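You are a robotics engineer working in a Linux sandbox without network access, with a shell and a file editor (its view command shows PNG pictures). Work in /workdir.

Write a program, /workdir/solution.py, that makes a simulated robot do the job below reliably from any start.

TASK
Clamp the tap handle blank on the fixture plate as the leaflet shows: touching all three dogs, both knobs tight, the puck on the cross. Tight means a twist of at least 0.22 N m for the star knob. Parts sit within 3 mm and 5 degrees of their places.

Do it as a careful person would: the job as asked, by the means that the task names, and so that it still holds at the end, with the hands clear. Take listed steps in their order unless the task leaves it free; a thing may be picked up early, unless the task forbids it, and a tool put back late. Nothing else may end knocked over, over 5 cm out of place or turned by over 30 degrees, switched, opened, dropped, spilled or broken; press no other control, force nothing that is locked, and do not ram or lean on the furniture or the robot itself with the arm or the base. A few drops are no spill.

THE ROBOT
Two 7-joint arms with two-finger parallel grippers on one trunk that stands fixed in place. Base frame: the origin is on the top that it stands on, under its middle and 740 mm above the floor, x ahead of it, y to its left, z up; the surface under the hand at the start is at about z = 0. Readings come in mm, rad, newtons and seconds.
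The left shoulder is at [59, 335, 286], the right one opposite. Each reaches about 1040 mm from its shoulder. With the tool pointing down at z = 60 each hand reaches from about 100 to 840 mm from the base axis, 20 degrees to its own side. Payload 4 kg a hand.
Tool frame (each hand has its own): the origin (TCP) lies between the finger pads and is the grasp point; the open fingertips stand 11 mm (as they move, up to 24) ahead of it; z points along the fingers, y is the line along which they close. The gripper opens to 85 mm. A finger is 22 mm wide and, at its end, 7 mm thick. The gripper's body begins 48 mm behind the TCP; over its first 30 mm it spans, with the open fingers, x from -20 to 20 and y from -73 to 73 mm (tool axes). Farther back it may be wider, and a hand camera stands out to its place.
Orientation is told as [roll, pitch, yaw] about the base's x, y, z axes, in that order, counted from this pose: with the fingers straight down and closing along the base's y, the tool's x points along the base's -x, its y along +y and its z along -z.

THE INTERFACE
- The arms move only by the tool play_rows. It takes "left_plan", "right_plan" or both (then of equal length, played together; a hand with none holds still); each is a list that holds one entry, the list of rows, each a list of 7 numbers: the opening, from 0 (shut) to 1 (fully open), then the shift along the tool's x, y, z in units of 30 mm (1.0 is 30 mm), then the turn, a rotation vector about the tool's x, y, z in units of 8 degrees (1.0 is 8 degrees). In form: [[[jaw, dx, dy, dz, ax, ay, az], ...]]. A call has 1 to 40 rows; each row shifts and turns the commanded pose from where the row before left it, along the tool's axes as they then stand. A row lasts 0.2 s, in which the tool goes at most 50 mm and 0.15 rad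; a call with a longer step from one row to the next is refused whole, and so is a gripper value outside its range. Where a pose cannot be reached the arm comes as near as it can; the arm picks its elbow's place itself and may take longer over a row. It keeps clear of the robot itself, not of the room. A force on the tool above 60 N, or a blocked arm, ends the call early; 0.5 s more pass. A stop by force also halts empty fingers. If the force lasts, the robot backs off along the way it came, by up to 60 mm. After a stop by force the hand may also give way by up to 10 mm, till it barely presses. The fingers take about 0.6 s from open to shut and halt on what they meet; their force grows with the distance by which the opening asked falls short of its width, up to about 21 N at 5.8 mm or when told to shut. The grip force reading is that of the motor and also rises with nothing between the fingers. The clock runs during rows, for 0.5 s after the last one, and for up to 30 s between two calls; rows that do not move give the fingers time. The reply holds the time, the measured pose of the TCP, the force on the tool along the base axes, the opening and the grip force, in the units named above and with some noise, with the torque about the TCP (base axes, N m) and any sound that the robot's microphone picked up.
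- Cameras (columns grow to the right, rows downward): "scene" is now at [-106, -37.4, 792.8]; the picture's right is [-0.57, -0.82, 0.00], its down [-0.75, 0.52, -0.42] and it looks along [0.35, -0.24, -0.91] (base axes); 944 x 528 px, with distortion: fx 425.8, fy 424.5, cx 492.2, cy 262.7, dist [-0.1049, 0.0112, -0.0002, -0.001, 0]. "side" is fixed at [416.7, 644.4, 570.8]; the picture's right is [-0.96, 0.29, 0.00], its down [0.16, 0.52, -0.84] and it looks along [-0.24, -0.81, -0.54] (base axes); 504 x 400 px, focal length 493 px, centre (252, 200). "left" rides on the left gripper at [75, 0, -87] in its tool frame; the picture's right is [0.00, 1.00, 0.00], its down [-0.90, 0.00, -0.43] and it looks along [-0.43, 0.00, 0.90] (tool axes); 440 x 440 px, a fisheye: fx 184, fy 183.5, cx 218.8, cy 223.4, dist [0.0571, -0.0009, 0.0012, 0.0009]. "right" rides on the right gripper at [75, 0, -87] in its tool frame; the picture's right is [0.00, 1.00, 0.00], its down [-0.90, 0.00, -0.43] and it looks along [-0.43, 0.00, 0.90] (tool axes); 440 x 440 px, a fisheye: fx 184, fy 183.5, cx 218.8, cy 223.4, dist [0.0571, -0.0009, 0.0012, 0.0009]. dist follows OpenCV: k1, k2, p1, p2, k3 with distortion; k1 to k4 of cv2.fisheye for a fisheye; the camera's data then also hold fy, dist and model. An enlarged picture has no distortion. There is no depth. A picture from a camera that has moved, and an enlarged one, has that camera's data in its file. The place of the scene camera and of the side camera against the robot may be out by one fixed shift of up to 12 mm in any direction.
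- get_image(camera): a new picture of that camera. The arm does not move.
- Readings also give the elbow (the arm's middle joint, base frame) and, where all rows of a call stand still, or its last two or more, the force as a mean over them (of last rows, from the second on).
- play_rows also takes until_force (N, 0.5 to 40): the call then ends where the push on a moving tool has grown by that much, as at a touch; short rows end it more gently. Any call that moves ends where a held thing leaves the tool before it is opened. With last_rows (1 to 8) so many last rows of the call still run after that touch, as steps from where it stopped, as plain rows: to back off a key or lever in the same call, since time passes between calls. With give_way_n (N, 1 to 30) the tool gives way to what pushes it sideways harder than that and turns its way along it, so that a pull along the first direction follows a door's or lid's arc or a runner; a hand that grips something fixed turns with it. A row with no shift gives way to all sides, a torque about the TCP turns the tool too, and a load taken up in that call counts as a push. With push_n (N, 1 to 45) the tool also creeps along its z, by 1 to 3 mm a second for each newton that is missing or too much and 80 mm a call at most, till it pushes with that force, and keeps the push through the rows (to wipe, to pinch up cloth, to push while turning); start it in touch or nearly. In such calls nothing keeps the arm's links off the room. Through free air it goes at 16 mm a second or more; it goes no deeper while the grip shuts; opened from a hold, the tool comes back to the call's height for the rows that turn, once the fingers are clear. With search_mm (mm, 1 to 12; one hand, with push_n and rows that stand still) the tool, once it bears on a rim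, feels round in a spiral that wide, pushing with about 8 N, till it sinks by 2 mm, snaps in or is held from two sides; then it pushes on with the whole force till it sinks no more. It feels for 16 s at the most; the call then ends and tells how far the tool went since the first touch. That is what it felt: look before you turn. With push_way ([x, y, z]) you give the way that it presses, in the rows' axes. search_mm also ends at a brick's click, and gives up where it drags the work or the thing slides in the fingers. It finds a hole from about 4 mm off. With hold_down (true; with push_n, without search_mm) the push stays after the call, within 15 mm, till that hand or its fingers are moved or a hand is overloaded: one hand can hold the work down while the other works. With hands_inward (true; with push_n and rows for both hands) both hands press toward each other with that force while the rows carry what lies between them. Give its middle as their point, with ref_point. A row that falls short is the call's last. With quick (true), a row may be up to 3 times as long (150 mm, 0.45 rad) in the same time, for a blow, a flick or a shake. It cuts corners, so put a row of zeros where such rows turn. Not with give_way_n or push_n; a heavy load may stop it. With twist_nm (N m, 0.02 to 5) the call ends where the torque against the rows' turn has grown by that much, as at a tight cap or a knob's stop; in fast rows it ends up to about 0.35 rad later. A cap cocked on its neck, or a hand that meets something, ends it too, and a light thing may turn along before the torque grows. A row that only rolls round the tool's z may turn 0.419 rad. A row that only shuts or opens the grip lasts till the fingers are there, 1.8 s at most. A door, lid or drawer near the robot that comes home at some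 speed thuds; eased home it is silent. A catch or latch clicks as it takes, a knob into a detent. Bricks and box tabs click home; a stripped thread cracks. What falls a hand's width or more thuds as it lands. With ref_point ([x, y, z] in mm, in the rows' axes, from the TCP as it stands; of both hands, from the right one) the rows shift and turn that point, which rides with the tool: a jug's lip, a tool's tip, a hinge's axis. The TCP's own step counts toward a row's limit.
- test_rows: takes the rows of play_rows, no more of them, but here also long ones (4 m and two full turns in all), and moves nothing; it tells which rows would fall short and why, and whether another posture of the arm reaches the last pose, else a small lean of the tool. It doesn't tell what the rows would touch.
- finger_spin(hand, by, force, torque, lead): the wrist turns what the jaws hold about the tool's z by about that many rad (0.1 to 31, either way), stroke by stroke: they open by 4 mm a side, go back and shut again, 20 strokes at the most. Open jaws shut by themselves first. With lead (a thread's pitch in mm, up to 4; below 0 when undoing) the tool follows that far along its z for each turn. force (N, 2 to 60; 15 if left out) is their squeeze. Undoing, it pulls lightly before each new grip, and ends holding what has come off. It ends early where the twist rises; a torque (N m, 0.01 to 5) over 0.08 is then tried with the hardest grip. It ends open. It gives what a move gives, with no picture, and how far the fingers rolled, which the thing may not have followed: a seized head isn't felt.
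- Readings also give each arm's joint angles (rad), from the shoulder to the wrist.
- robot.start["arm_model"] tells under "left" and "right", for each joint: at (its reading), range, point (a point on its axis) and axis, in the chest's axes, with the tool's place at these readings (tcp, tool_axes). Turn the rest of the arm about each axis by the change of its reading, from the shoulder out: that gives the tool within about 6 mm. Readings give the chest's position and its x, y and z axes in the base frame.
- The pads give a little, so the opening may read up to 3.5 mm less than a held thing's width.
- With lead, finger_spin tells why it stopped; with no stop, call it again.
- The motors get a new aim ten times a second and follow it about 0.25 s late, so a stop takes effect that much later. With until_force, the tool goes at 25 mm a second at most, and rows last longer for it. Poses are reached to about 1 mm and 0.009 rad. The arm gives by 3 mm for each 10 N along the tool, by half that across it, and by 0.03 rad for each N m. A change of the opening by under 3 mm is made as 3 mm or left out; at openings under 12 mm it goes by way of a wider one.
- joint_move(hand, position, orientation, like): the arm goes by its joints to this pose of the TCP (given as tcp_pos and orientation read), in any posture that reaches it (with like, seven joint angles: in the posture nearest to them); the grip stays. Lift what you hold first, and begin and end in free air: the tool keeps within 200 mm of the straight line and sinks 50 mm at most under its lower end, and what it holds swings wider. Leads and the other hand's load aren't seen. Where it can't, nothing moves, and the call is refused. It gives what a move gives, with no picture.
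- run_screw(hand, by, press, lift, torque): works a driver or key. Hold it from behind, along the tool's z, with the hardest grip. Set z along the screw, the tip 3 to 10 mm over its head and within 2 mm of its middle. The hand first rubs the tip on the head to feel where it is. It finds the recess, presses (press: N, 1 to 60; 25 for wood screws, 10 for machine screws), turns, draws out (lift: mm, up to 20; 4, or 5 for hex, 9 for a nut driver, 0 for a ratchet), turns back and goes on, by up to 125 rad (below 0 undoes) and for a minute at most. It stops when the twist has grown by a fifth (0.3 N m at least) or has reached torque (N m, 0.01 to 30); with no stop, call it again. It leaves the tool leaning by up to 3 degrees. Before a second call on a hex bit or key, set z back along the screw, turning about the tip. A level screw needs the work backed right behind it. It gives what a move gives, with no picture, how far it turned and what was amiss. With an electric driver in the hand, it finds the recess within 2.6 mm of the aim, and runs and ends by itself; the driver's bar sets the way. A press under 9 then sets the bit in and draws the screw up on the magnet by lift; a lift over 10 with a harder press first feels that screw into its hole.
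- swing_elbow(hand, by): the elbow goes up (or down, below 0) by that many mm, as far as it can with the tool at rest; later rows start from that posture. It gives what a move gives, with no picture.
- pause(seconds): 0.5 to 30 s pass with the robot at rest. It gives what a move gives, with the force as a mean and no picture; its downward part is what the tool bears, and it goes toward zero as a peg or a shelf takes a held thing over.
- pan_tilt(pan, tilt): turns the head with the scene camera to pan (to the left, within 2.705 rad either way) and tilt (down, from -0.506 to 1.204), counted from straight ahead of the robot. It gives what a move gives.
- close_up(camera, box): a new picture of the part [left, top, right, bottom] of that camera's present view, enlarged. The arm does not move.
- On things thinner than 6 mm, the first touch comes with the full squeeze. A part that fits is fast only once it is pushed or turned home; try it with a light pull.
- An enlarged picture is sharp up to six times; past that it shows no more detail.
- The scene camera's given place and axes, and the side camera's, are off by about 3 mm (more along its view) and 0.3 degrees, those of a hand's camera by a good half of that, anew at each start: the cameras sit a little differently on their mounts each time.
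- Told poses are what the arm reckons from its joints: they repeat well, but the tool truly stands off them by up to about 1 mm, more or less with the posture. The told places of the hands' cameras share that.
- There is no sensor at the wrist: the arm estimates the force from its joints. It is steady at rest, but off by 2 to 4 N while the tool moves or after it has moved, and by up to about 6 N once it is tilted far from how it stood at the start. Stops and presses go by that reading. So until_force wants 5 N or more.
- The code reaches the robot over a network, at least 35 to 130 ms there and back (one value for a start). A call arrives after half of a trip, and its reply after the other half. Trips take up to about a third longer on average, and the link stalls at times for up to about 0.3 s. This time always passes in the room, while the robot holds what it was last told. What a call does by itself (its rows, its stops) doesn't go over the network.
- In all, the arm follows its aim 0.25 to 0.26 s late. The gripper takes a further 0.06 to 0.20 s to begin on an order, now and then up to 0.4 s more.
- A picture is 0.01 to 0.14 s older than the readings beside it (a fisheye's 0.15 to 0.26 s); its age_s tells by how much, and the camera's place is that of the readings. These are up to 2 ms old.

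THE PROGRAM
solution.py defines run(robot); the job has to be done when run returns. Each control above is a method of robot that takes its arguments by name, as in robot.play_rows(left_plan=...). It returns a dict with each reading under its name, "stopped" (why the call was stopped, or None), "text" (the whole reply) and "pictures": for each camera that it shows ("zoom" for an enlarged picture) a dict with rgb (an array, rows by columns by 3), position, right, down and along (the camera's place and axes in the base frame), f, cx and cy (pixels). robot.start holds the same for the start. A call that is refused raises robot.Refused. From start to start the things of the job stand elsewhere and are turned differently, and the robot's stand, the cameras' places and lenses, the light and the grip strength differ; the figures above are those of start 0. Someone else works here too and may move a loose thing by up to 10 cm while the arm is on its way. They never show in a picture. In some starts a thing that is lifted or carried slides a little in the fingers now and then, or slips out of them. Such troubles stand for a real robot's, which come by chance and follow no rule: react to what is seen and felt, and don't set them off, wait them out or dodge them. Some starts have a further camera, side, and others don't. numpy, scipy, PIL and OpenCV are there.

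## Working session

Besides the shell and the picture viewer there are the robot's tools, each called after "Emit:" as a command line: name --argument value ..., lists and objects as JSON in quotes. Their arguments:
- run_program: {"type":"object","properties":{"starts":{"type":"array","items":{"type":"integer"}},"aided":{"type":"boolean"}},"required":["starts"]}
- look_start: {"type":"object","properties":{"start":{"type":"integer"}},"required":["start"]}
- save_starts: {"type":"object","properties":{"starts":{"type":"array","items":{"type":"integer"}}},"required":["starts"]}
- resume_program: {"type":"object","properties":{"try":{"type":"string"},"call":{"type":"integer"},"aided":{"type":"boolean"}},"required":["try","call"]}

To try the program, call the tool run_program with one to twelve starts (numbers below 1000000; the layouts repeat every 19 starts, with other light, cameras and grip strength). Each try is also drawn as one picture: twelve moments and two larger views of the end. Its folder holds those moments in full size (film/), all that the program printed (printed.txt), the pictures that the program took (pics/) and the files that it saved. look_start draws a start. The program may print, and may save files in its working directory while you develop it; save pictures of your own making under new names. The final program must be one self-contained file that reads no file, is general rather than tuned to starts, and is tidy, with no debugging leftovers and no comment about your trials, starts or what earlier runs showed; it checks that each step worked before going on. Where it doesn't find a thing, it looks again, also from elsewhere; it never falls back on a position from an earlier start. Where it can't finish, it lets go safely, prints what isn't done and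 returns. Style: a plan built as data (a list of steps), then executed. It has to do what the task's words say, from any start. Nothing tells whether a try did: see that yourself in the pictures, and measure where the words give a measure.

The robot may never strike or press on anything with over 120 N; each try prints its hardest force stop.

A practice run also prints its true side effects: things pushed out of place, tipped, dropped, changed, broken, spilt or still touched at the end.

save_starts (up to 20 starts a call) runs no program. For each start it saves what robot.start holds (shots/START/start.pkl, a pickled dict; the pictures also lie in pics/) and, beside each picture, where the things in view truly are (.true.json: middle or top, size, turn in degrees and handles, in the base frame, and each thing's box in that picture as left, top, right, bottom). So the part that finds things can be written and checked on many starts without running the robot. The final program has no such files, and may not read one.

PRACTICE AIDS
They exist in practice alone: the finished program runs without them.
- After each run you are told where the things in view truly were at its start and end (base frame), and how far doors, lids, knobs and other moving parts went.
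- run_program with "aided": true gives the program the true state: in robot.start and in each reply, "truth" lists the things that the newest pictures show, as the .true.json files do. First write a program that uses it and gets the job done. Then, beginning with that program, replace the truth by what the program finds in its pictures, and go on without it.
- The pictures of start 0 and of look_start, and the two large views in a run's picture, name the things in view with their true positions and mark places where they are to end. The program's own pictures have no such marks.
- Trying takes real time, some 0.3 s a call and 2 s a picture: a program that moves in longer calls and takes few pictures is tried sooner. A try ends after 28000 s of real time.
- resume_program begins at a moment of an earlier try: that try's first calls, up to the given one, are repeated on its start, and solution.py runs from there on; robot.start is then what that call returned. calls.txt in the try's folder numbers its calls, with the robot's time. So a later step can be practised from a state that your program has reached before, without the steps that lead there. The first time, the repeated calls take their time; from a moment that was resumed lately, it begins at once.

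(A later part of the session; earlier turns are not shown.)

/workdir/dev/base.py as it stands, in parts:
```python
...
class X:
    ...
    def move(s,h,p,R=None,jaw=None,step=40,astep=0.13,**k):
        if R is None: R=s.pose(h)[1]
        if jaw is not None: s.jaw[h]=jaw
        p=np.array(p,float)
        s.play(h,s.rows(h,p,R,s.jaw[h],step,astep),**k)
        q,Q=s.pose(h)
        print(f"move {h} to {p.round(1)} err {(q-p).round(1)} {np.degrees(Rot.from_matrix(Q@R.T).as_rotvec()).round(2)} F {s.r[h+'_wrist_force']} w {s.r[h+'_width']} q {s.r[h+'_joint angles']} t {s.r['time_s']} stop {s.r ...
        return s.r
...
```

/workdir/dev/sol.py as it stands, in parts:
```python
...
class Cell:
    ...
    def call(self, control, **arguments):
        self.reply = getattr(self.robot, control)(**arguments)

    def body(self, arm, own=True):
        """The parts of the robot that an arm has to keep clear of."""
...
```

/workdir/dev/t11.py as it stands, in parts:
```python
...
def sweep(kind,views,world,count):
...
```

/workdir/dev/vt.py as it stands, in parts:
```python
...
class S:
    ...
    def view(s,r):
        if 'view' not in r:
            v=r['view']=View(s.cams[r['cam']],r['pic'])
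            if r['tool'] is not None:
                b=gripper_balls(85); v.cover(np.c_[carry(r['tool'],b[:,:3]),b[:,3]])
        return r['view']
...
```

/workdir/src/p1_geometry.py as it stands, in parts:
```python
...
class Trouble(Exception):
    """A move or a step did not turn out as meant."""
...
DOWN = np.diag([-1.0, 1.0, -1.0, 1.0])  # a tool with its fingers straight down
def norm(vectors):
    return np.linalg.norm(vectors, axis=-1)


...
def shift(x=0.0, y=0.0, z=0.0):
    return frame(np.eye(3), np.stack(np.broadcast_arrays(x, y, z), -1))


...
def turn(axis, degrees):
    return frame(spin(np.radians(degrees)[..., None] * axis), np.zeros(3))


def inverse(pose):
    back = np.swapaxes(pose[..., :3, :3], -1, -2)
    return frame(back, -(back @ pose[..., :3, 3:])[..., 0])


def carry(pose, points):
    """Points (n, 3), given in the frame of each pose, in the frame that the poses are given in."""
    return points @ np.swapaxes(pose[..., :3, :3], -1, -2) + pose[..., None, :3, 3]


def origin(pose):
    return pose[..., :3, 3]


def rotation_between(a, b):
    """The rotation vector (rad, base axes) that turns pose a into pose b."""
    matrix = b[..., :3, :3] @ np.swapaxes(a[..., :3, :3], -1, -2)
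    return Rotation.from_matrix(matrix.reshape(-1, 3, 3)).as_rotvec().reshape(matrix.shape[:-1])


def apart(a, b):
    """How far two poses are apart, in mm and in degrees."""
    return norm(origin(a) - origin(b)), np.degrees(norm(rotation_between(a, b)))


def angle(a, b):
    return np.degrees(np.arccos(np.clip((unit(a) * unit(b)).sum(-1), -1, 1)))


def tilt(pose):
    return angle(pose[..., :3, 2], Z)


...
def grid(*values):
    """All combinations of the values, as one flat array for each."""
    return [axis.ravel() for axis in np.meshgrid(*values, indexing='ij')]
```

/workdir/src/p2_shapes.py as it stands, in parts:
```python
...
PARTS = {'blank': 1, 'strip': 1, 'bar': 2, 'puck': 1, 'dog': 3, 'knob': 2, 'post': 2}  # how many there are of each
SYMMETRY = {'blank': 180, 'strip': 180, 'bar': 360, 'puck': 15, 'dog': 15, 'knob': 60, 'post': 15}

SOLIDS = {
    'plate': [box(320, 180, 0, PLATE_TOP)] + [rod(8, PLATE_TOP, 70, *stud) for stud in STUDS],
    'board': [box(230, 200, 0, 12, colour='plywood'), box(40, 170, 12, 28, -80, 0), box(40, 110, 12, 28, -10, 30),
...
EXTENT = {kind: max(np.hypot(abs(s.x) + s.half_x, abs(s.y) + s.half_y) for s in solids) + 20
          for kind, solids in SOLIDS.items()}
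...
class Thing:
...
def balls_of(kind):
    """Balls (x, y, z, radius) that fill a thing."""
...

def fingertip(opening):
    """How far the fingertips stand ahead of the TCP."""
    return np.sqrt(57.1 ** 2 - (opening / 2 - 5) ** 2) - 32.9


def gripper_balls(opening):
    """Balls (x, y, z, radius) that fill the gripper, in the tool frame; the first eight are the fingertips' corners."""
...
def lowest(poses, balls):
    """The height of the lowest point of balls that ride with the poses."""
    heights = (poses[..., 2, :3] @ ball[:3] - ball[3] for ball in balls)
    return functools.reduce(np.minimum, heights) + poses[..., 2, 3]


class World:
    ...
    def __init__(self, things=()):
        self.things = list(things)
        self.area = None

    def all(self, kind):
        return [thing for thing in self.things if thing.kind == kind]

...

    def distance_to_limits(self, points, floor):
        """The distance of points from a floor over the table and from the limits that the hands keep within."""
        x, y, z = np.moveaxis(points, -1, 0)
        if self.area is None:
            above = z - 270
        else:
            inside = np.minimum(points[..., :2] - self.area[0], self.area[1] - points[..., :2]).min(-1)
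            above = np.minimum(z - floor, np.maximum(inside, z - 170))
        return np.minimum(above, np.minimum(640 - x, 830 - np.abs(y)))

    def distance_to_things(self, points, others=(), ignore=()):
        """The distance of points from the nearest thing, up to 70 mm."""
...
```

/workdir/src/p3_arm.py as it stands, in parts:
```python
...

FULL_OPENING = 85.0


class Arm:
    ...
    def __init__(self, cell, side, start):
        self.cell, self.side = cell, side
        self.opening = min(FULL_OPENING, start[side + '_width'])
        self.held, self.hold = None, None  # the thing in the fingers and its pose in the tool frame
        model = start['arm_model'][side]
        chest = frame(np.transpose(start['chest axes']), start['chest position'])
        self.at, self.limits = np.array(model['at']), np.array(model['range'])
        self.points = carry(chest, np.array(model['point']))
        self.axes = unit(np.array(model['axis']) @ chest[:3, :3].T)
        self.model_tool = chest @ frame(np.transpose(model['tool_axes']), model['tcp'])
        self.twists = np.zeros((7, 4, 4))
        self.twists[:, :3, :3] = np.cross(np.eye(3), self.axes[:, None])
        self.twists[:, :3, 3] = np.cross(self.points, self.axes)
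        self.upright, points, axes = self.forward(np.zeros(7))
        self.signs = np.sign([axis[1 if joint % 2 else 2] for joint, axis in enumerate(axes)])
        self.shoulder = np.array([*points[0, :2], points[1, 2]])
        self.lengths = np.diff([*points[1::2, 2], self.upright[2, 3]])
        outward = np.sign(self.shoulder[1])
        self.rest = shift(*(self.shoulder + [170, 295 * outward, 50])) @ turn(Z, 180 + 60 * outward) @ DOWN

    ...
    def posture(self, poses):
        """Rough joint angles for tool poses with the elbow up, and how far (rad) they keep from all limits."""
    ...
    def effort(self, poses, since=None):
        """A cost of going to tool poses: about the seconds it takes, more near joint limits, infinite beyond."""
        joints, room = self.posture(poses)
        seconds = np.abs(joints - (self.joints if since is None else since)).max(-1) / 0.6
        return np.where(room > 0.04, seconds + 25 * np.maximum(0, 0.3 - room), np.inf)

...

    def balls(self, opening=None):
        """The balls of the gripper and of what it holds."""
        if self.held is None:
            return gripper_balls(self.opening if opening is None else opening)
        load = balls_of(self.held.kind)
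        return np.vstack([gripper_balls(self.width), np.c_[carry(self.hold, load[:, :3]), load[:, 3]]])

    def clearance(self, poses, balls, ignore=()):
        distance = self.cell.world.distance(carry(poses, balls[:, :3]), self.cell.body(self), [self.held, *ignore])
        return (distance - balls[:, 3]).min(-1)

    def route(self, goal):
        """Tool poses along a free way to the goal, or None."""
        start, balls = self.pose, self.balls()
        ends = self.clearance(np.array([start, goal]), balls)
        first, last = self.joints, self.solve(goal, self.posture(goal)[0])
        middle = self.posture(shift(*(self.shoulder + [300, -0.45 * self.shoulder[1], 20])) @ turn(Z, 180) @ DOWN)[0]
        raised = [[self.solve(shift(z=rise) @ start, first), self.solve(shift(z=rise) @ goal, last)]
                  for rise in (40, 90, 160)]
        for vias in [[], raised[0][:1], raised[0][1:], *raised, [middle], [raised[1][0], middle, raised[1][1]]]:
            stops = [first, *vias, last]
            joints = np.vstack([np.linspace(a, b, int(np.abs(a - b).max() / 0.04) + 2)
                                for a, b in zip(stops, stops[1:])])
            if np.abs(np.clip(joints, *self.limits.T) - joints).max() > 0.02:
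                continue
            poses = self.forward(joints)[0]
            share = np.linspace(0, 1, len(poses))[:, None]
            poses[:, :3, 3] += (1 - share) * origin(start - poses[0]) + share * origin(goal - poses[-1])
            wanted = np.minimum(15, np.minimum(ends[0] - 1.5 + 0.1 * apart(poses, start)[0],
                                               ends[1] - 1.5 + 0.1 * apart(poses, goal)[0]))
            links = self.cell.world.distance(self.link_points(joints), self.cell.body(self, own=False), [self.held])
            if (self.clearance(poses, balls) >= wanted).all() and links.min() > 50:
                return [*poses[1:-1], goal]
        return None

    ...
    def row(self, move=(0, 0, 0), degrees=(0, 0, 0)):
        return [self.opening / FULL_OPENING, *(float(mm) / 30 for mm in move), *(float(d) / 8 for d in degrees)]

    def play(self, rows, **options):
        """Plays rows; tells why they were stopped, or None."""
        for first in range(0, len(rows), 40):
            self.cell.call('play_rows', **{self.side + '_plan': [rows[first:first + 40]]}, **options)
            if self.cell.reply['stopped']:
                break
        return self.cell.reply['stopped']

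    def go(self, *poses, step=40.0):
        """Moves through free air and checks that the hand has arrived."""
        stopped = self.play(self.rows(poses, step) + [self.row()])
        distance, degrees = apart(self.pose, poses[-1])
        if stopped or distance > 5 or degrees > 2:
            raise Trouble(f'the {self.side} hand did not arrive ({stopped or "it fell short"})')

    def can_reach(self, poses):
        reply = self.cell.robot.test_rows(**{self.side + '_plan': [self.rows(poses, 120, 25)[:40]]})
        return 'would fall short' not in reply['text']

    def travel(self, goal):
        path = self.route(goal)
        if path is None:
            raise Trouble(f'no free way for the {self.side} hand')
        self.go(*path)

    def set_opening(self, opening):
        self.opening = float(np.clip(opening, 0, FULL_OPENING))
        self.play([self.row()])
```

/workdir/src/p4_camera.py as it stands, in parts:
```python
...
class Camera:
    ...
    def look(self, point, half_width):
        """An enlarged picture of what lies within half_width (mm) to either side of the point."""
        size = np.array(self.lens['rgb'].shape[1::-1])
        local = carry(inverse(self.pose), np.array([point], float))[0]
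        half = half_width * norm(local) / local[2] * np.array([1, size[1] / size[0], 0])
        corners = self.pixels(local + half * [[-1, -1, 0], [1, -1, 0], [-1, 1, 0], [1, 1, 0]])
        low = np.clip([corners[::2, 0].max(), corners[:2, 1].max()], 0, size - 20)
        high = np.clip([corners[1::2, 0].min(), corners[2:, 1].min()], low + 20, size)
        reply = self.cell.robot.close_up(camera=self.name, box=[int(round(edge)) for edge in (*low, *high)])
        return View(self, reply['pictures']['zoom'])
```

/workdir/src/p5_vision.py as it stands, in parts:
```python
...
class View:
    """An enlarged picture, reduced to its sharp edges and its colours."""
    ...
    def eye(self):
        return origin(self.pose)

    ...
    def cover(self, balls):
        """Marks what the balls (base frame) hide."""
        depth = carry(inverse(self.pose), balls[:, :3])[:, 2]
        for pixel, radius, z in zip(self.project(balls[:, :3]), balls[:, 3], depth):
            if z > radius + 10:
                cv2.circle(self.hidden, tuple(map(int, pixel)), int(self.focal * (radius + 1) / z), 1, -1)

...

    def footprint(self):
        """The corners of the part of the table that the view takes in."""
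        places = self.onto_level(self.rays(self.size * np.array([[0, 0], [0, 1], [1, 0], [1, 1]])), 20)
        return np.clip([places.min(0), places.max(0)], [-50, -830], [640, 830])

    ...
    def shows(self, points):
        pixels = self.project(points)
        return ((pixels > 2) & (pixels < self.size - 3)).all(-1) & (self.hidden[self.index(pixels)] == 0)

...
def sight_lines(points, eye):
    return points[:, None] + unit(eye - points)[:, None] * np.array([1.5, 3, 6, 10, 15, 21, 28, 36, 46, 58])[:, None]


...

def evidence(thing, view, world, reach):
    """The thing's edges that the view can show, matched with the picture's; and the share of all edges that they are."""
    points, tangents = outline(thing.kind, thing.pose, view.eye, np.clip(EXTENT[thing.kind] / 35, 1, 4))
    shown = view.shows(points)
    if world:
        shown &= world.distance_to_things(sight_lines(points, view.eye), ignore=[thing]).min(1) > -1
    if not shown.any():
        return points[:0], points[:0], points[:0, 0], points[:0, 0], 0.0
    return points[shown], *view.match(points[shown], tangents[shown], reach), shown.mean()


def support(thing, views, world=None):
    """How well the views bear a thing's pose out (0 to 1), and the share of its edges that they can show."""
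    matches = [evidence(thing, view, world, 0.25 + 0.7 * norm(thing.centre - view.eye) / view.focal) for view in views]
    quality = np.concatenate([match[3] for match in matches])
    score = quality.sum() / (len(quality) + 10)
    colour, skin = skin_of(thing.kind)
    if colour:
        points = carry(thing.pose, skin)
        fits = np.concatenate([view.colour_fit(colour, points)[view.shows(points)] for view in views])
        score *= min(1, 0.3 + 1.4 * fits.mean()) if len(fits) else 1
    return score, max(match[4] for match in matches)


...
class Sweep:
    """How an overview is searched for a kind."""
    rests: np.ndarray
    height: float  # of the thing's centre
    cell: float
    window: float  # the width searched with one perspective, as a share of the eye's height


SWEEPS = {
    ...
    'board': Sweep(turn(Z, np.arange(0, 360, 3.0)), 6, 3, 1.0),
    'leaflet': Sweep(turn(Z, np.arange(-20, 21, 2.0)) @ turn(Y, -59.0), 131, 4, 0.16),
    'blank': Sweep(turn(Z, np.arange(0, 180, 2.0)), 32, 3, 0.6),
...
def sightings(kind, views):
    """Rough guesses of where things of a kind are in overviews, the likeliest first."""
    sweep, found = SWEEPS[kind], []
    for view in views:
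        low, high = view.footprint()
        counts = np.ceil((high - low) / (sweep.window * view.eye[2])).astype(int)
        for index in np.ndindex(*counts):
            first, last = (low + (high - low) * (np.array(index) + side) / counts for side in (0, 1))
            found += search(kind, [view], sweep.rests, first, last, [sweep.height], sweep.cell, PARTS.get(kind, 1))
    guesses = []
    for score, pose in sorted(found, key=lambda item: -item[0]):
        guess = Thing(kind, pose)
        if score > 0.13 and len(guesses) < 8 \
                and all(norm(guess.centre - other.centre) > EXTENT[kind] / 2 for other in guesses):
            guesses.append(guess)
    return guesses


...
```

```bash
cd /workdir && python - <<'EOF'
import re
def sub(f,a,b):
    s=open(f).read(); assert s.count(a)==1,(f,a,s.count(a)); open(f,'w').write(s.replace(a,b))
f='src/p3_arm.py'
sub(f,'''FULL_OPENING = 85.0
''','''FULL_OPENING = 85.0
HIGH = 88.0  # the height that hands and loads keep when they travel
''')
sub(f,'''        self.held, self.hold = None, None  # the thing in the fingers and its pose in the tool frame
''','''        self.held, self.hold = None, None  # the thing in the fingers and its pose in the tool frame
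        self.failures = []  # tool poses at which something went wrong
''')
sub(f,'''    def balls(self, opening=None):
        """The balls of the gripper and of what it holds."""
        if self.held is None:
            return gripper_balls(self.opening if opening is None else opening)
        load = balls_of(self.held.kind)
        return np.vstack([gripper_balls(self.width), np.c_[carry(self.hold, load[:, :3]), load[:, 3]]])

    def clearance(self, poses, balls, ignore=()):
        distance = self.cell.world.distance(carry(poses, balls[:, :3]), self.cell.body(self), [self.held, *ignore])
        return (distance - balls[:, 3]).min(-1)
''','''    def balls(self):
        """The balls of the gripper and of what it holds."""
        if self.held is None:
            return gripper_balls(self.opening)
        return np.vstack([gripper_balls(self.width), carry_balls(self.hold, balls_of(self.held.kind))])

    def clearance(self, poses, balls, ignore=(), floor=0.0):
        distance = self.cell.world.distance(carry(poses, balls[:, :3]), self.cell.body(self), ignore, floor)
        return (distance - balls[:, 3]).min(-1)
''')
sub(f,'''        start, balls = self.pose, self.balls()
        ends = self.clearance(np.array([start, goal]), balls)
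''','''        start, balls = self.pose, self.balls()
        ends = self.clearance(np.array([start, goal]), balls, floor=HIGH - 18)
''')
sub(f,'''self.cell.body(self, own=False), [self.held])
            if (self.clearance(poses, balls) >= wanted).all() and links.min() > 50:''','''self.cell.body(self, own=False))
            if (self.clearance(poses, balls, floor=HIGH - 18) >= wanted).all() and links.min() > 50:''')
s=open(f).read()
s=s[:s.index('    def play(self')]+'''    def play(self, rows, **options):
        """Plays rows; tells why they were stopped, or None."""
        for first in range(0, len(rows), 40):
            self.cell.call('play_rows', **{self.side + '_plan': [rows[first:first + 40]]}, **options)
            if self.held and self.width < 0.6 * WIDTHS[self.held.kind]:
                thing = self.give_up_load()
                raise Trouble(f'the {thing.kind} slipped out of the fingers')
            if self.cell.reply['stopped']:
                break
        return self.cell.reply['stopped']

    def go(self, *poses):
        """Moves through free air and checks that the hand has arrived."""
        stopped = self.play(self.rows(poses) + [self.row()])
        distance, degrees = apart(self.pose, poses[-1])
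        if stopped or distance > 5 or degrees > 2:
            self.fail(poses[-1], f'the {self.side} hand did not arrive ({stopped or "it fell short"})')

    def travel(self, goal):
        self.cell.make_way_for(self)
        path = self.route(goal)
        if path is None:
            self.fail(goal, f'no free way for the {self.side} hand')
        self.go(*path)

    def feel(self, goal, beyond=(0, 0, 0), force=7.0):
        """Moves gently to the goal and on by `beyond`, unless it meets something; tells how far it is from the goal."""
        left = apart(self.pose, goal)[0]
        while True:
            stopped = self.play(self.rows([shift(*beyond) @ goal], step=5) + [self.row()], until_force=force)
            before, left = left, apart(self.pose, goal)[0]
            if not stopped or left < 1.5 or before - left < 1:
                return left

    def own_axes(self, vector):
        return [float(part) for part in vector @ self.pose[:3, :3]]

    def set_opening(self, opening):
        self.opening = float(np.clip(opening, 0, FULL_OPENING))
        self.play([self.row()])

    def give_up_load(self):
        """Notes that the fingers no longer hold their load, which then has to be looked for."""
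        thing, self.held = self.held, None
        thing.pose = self.pose @ self.hold
        self.cell.world.lost.append(thing)
        return thing

    def fail(self, pose, message):
        self.failures.append(pose)
        raise Trouble(message)


'''
open(f,'w').write(s)

f='src/p2_shapes.py'
sub(f,'''
SOLIDS = {''','''WIDTHS = {'blank': 55, 'strip': 55, 'bar': 24, 'puck': 30, 'dog': 16, 'knob': 37.5, 'post': 22}  # between the fingers

SOLIDS = {''')
sub(f,'''def fingertip(opening):''','''def carry_balls(pose, balls):
    return np.c_[carry(pose, balls[:, :3]), balls[:, 3]]


def fingertip(opening):''')
sub(f,'''        self.things = list(things)
        self.area = None
''','''        self.things = list(things)
        self.lost = []  # things that are no longer where they were last known to be
        self.area = None
''')
sub(f,'''    def distance_to_limits(''','''    def forget(self, thing):
        self.things.remove(thing)
        self.lost.append(thing)

    def missing(self, kind):
        return PARTS[kind] - len(self.all(kind))

    def distance_to_limits(''')

f='src/p4_camera.py'
sub(f,'''        return View(self, reply['pictures']['zoom'])
''','''        view = View(self, reply['pictures']['zoom'])
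        if self.arm:
            view.cover(carry_balls(self.arm.pose, gripper_balls(self.arm.width)))
        return view
''')

f='src/p5_vision.py'
sub(f,'''    window: float  # the width searched with one perspective, as a share of the eye's height
''','''    window: float  # the width searched with one perspective, as a share of the eye's height
    nearest: float = -50.0  # how far ahead of the robot the search begins
''')
sub(f,'''131, 4, 0.16),''','''131, 4, 0.12, 420),''')
sub(f,'''        return np.clip([places.min(0), places.max(0)], [-50, -830], [640, 830])''','''        return np.clip([places.min(0), places.max(0)], [nearest, -830], [640, 830])''')
sub(f,'''    def footprint(self):''','''    def footprint(self, nearest):''')
sub(f,'''view.footprint()''','''view.footprint(sweep.nearest)''')
sub(f,'''norm(guess.centre - other.centre) > EXTENT[kind] / 2 for''','''norm(guess.centre - other.centre) > min(EXTENT[kind] / 2, 40) for''')
sub(f,'''    shown = view.shows(points)
    if world:
        shown &= world.distance_to_things(sight_lines(points, view.eye), ignore=[thing]).min(1) > -1
    if not shown.any():''','''    shown = in_sight(points, thing, view, world)
    if not shown.any():''')
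sub(f,'''def evidence(thing''','''def in_sight(points, thing, view, world):
    """Which points of a thing lie in a view, with no other thing before them."""
    shown = view.shows(points)
    if world:
        shown &= world.distance_to_things(sight_lines(points, view.eye), ignore=[thing]).min(1) > -1
    return shown


def evidence(thing''')
sub(f,'''[view.shows(points)] for view in views])''','''[in_sight(points, thing, view, world)] for view in views])''')
EOF
cat > src/p6_grips.py <<'EOF'
# ---------------------------------------------------------------- choosing how to hold a thing

FINGER_ROOM = 9.0  # how much wider than a thing the fingers are opened


@functools.cache
def grips_of(kind, max_pitch):
    """Tool poses, in a thing's frame, that close across it, with a cost for holding it poorly or askew."""
    solid, tip = SOLIDS[kind][0], fingertip(WIDTHS[kind])
    half_height = (solid.high - solid.low) / 2
    if solid.round:
        pitch, aside, depth, flip = grid(range(-135, 136, 15), range(-12, 13, 3), np.arange(-6, 17, 2.5), [0])
        lines = [-8.3, 8.3] if solid.lobe_depth else [0]
    else:
        pitch, aside, depth, flip = grid(range(-40, 41, 8), [0], np.arange(-6, 11, 1.0), range(0, SYMMETRY[kind], 180))
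        lines = range(-10, 11, 2)
    centre = Thing(kind, np.eye(4)).centre
    tools = shift(*centre) @ turn(Y, pitch) @ turn(Z, flip) @ DOWN @ shift(-aside, 0, depth - tip)
    x, z = grid(lines, np.arange(0.5 - half_height, half_height))
    spots = centre + np.c_[x, 0 * x, z]  # where the pads can bear on it
    local = carry(inverse(tools), spots)
    on_pad = (np.abs(local[..., 0]) < 11) & (local[..., 2] < tip)
    contact = on_pad.sum(1) / on_pad.sum(1).max()
    lever = norm(on_pad @ (spots - centre)) / np.maximum(on_pad.sum(1), 1)
    usable = (contact > 0.3) & (np.abs(pitch) <= max_pitch)
    if solid.lobe_depth:
        usable &= on_pad.reshape(len(tools), 2, -1).sum(2).min(1) >= 3
    if not solid.round:
        usable &= lowest(tools, gripper_balls(WIDTHS[kind])) > 1.5
    cost = 5 * (1 - contact) ** 2 + lever / 6 + np.abs(aside) / 12 + np.abs(pitch) / 60
    return tools[usable], cost[usable]


def alike(kind, pose):
    """The poses of a thing that can't be told from the given one; for a round thing one has a level y."""
    if SYMMETRY[kind] < 60 and tilt(pose) > 1:
        pose = pose @ turn(Z, np.degrees(np.arctan2(pose[2, 1], pose[2, 0])))
    return pose @ turn(Z, np.arange(0, 360, SYMMETRY[kind]))


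def backed_off(tools, balls):
    """The poses from which hands come in along their fingers."""
    return tools @ shift(z=-np.maximum(65, (HIGH - lowest(tools, balls)) / np.maximum(-tools[..., 2, 2], 0.4)))


class Options:
    """What it costs to have the hand at a thing, for each grip (rows) and each pose of the thing (columns)."""

    def __init__(self, arm, thing, poses, grips, opening, roll):
        self.arm, self.thing, self.poses = arm, thing, poses
        self.open, self.shut = gripper_balls(opening), gripper_balls(WIDTHS[thing.kind])
        self.rolls = turn(Z, np.arange(30, roll + 1, 30.0))
        self.tools = poses @ grips[:, None]
        self.cost = np.full(self.tools.shape[:2], np.inf)
        self.checked = np.zeros(self.cost.shape, bool)
        lean = angle(self.tools[..., :3, 2], -Z)
        usable = (lean < 63) & (lowest(self.tools, self.shut[:8]) > 1.5)
        if usable.any():
            tools = self.tools[usable]
            cost = (lean[usable] / 25) ** 2 + 0.3 * arm.effort(tools)
            cost[arm.clearance(tools, self.shut[:8], [thing]) < 1.5] = np.inf
            for failure in arm.failures:
                cost += 4 * (rotation_apart(tools, failure) < 25) * (norm(origin(tools - failure)) < 120)
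            self.cost[usable] = cost

    def check(self, rows):
        """For the best option of each of these grips, adds a cost for tight places on the way in and out."""
        columns = self.cost[rows].argmin(1)
        fresh = ~self.checked[rows, columns]
        if not fresh.any():
            return
        index = rows[fresh], columns[fresh]
        tools = self.tools[index][:, None]
        hover = backed_off(tools, self.open)
        rolled = tools @ self.rolls
        empty = np.concatenate([tools @ shift(z=-np.array([0, 8, 20, 40])), hover, rolled], 1)
        loaded = shift(z=np.array([0, 12, 30, 60, 90])) @ tools
        room = np.minimum(self.arm.clearance(empty, self.open, [self.thing]).min(1),
                          self.arm.clearance(loaded, self.shut, [self.thing]).min(1))
        reach = self.arm.posture(np.concatenate([hover, loaded[:, -1:], rolled], 1))[1].min(1)
        self.cost[index] += np.where((room > 1.5) & (reach > 0.04), 0.2 * np.maximum(0, 6 - room) ** 2, np.inf)
        self.checked[index] = True

    def best(self, row):
        return self.poses[self.cost[row].argmin()]


@dataclass
class Move:
    """A way for an arm to take a thing and, if there is a target, to set it there."""
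    cost: float
    arm: Arm
    thing: Thing
    opening: float
    grip: np.ndarray  # the tool's pose in the thing's frame
    start: np.ndarray  # the thing's pose now, as this grip counts it
    target: np.ndarray


def plan_move(arm, thing, target=None, max_pitch=135, room=FINGER_ROOM, roll=0):
    """The cheapest free way to hold a thing, both where it is and at the target, where it can then roll; or None."""
    grips, costs = grips_of(thing.kind, max_pitch)
    if thing is arm.held:
        grips, costs = inverse(arm.hold)[None], np.zeros(1)
    opening = WIDTHS[thing.kind] + room
    ends = [(pose, 0) for pose in ([] if thing is arm.held else [thing.pose]) + ([] if target is None else [target])]
    ends[-1] = ends[-1][0], roll
    ends = [Options(arm, thing, alike(thing.kind, pose), grips, opening, roll) for pose, roll in ends]
    for _ in range(80):
        total = costs + sum(end.cost.min(1) for end in ends)
        rows = np.argsort(total)[:min(30, np.isfinite(total).sum())]
        if not len(rows):
            break
        if all(end.checked[rows[0], end.cost[rows[0]].argmin()] for end in ends):
            return Move(total[rows[0]], arm, thing, opening, grips[rows[0]], ends[0].best(rows[0]), ends[-1].best(rows[0]))
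        for end in ends:
            end.check(rows)
    return None


def cheapest(moves):
    return min(filter(None, moves), key=lambda move: move.cost, default=None)


EOF
python - <<'EOF'
f='/workdir/src/p1_geometry.py'
s=open(f).read()
s=s.replace('''def apart(a, b):
    """How far two poses are apart, in mm and in degrees."""
    return norm(origin(a) - origin(b)), np.degrees(norm(rotation_between(a, b)))
''','''def apart(a, b):
    """How far two poses are apart, in mm and in degrees."""
    trace = (a[..., :3, :3] * b[..., :3, :3]).sum((-1, -2))
    return norm(origin(a) - origin(b)), np.degrees(np.arccos(np.clip((trace - 1) / 2, -1, 1)))
''')
open(f,'w').write(s)
f='/workdir/src/p6_grips.py'
s=open(f).read()
s=s.replace('''                cost += 4 * (rotation_apart(tools, failure) < 25) * (norm(origin(tools - failure)) < 120)
''','''                distance, degrees = apart(tools, failure)
                cost += 4 * (distance < 120) * (degrees < 25)
''')
open(f,'w').write(s)
EOF
```

```text
(no output)
```

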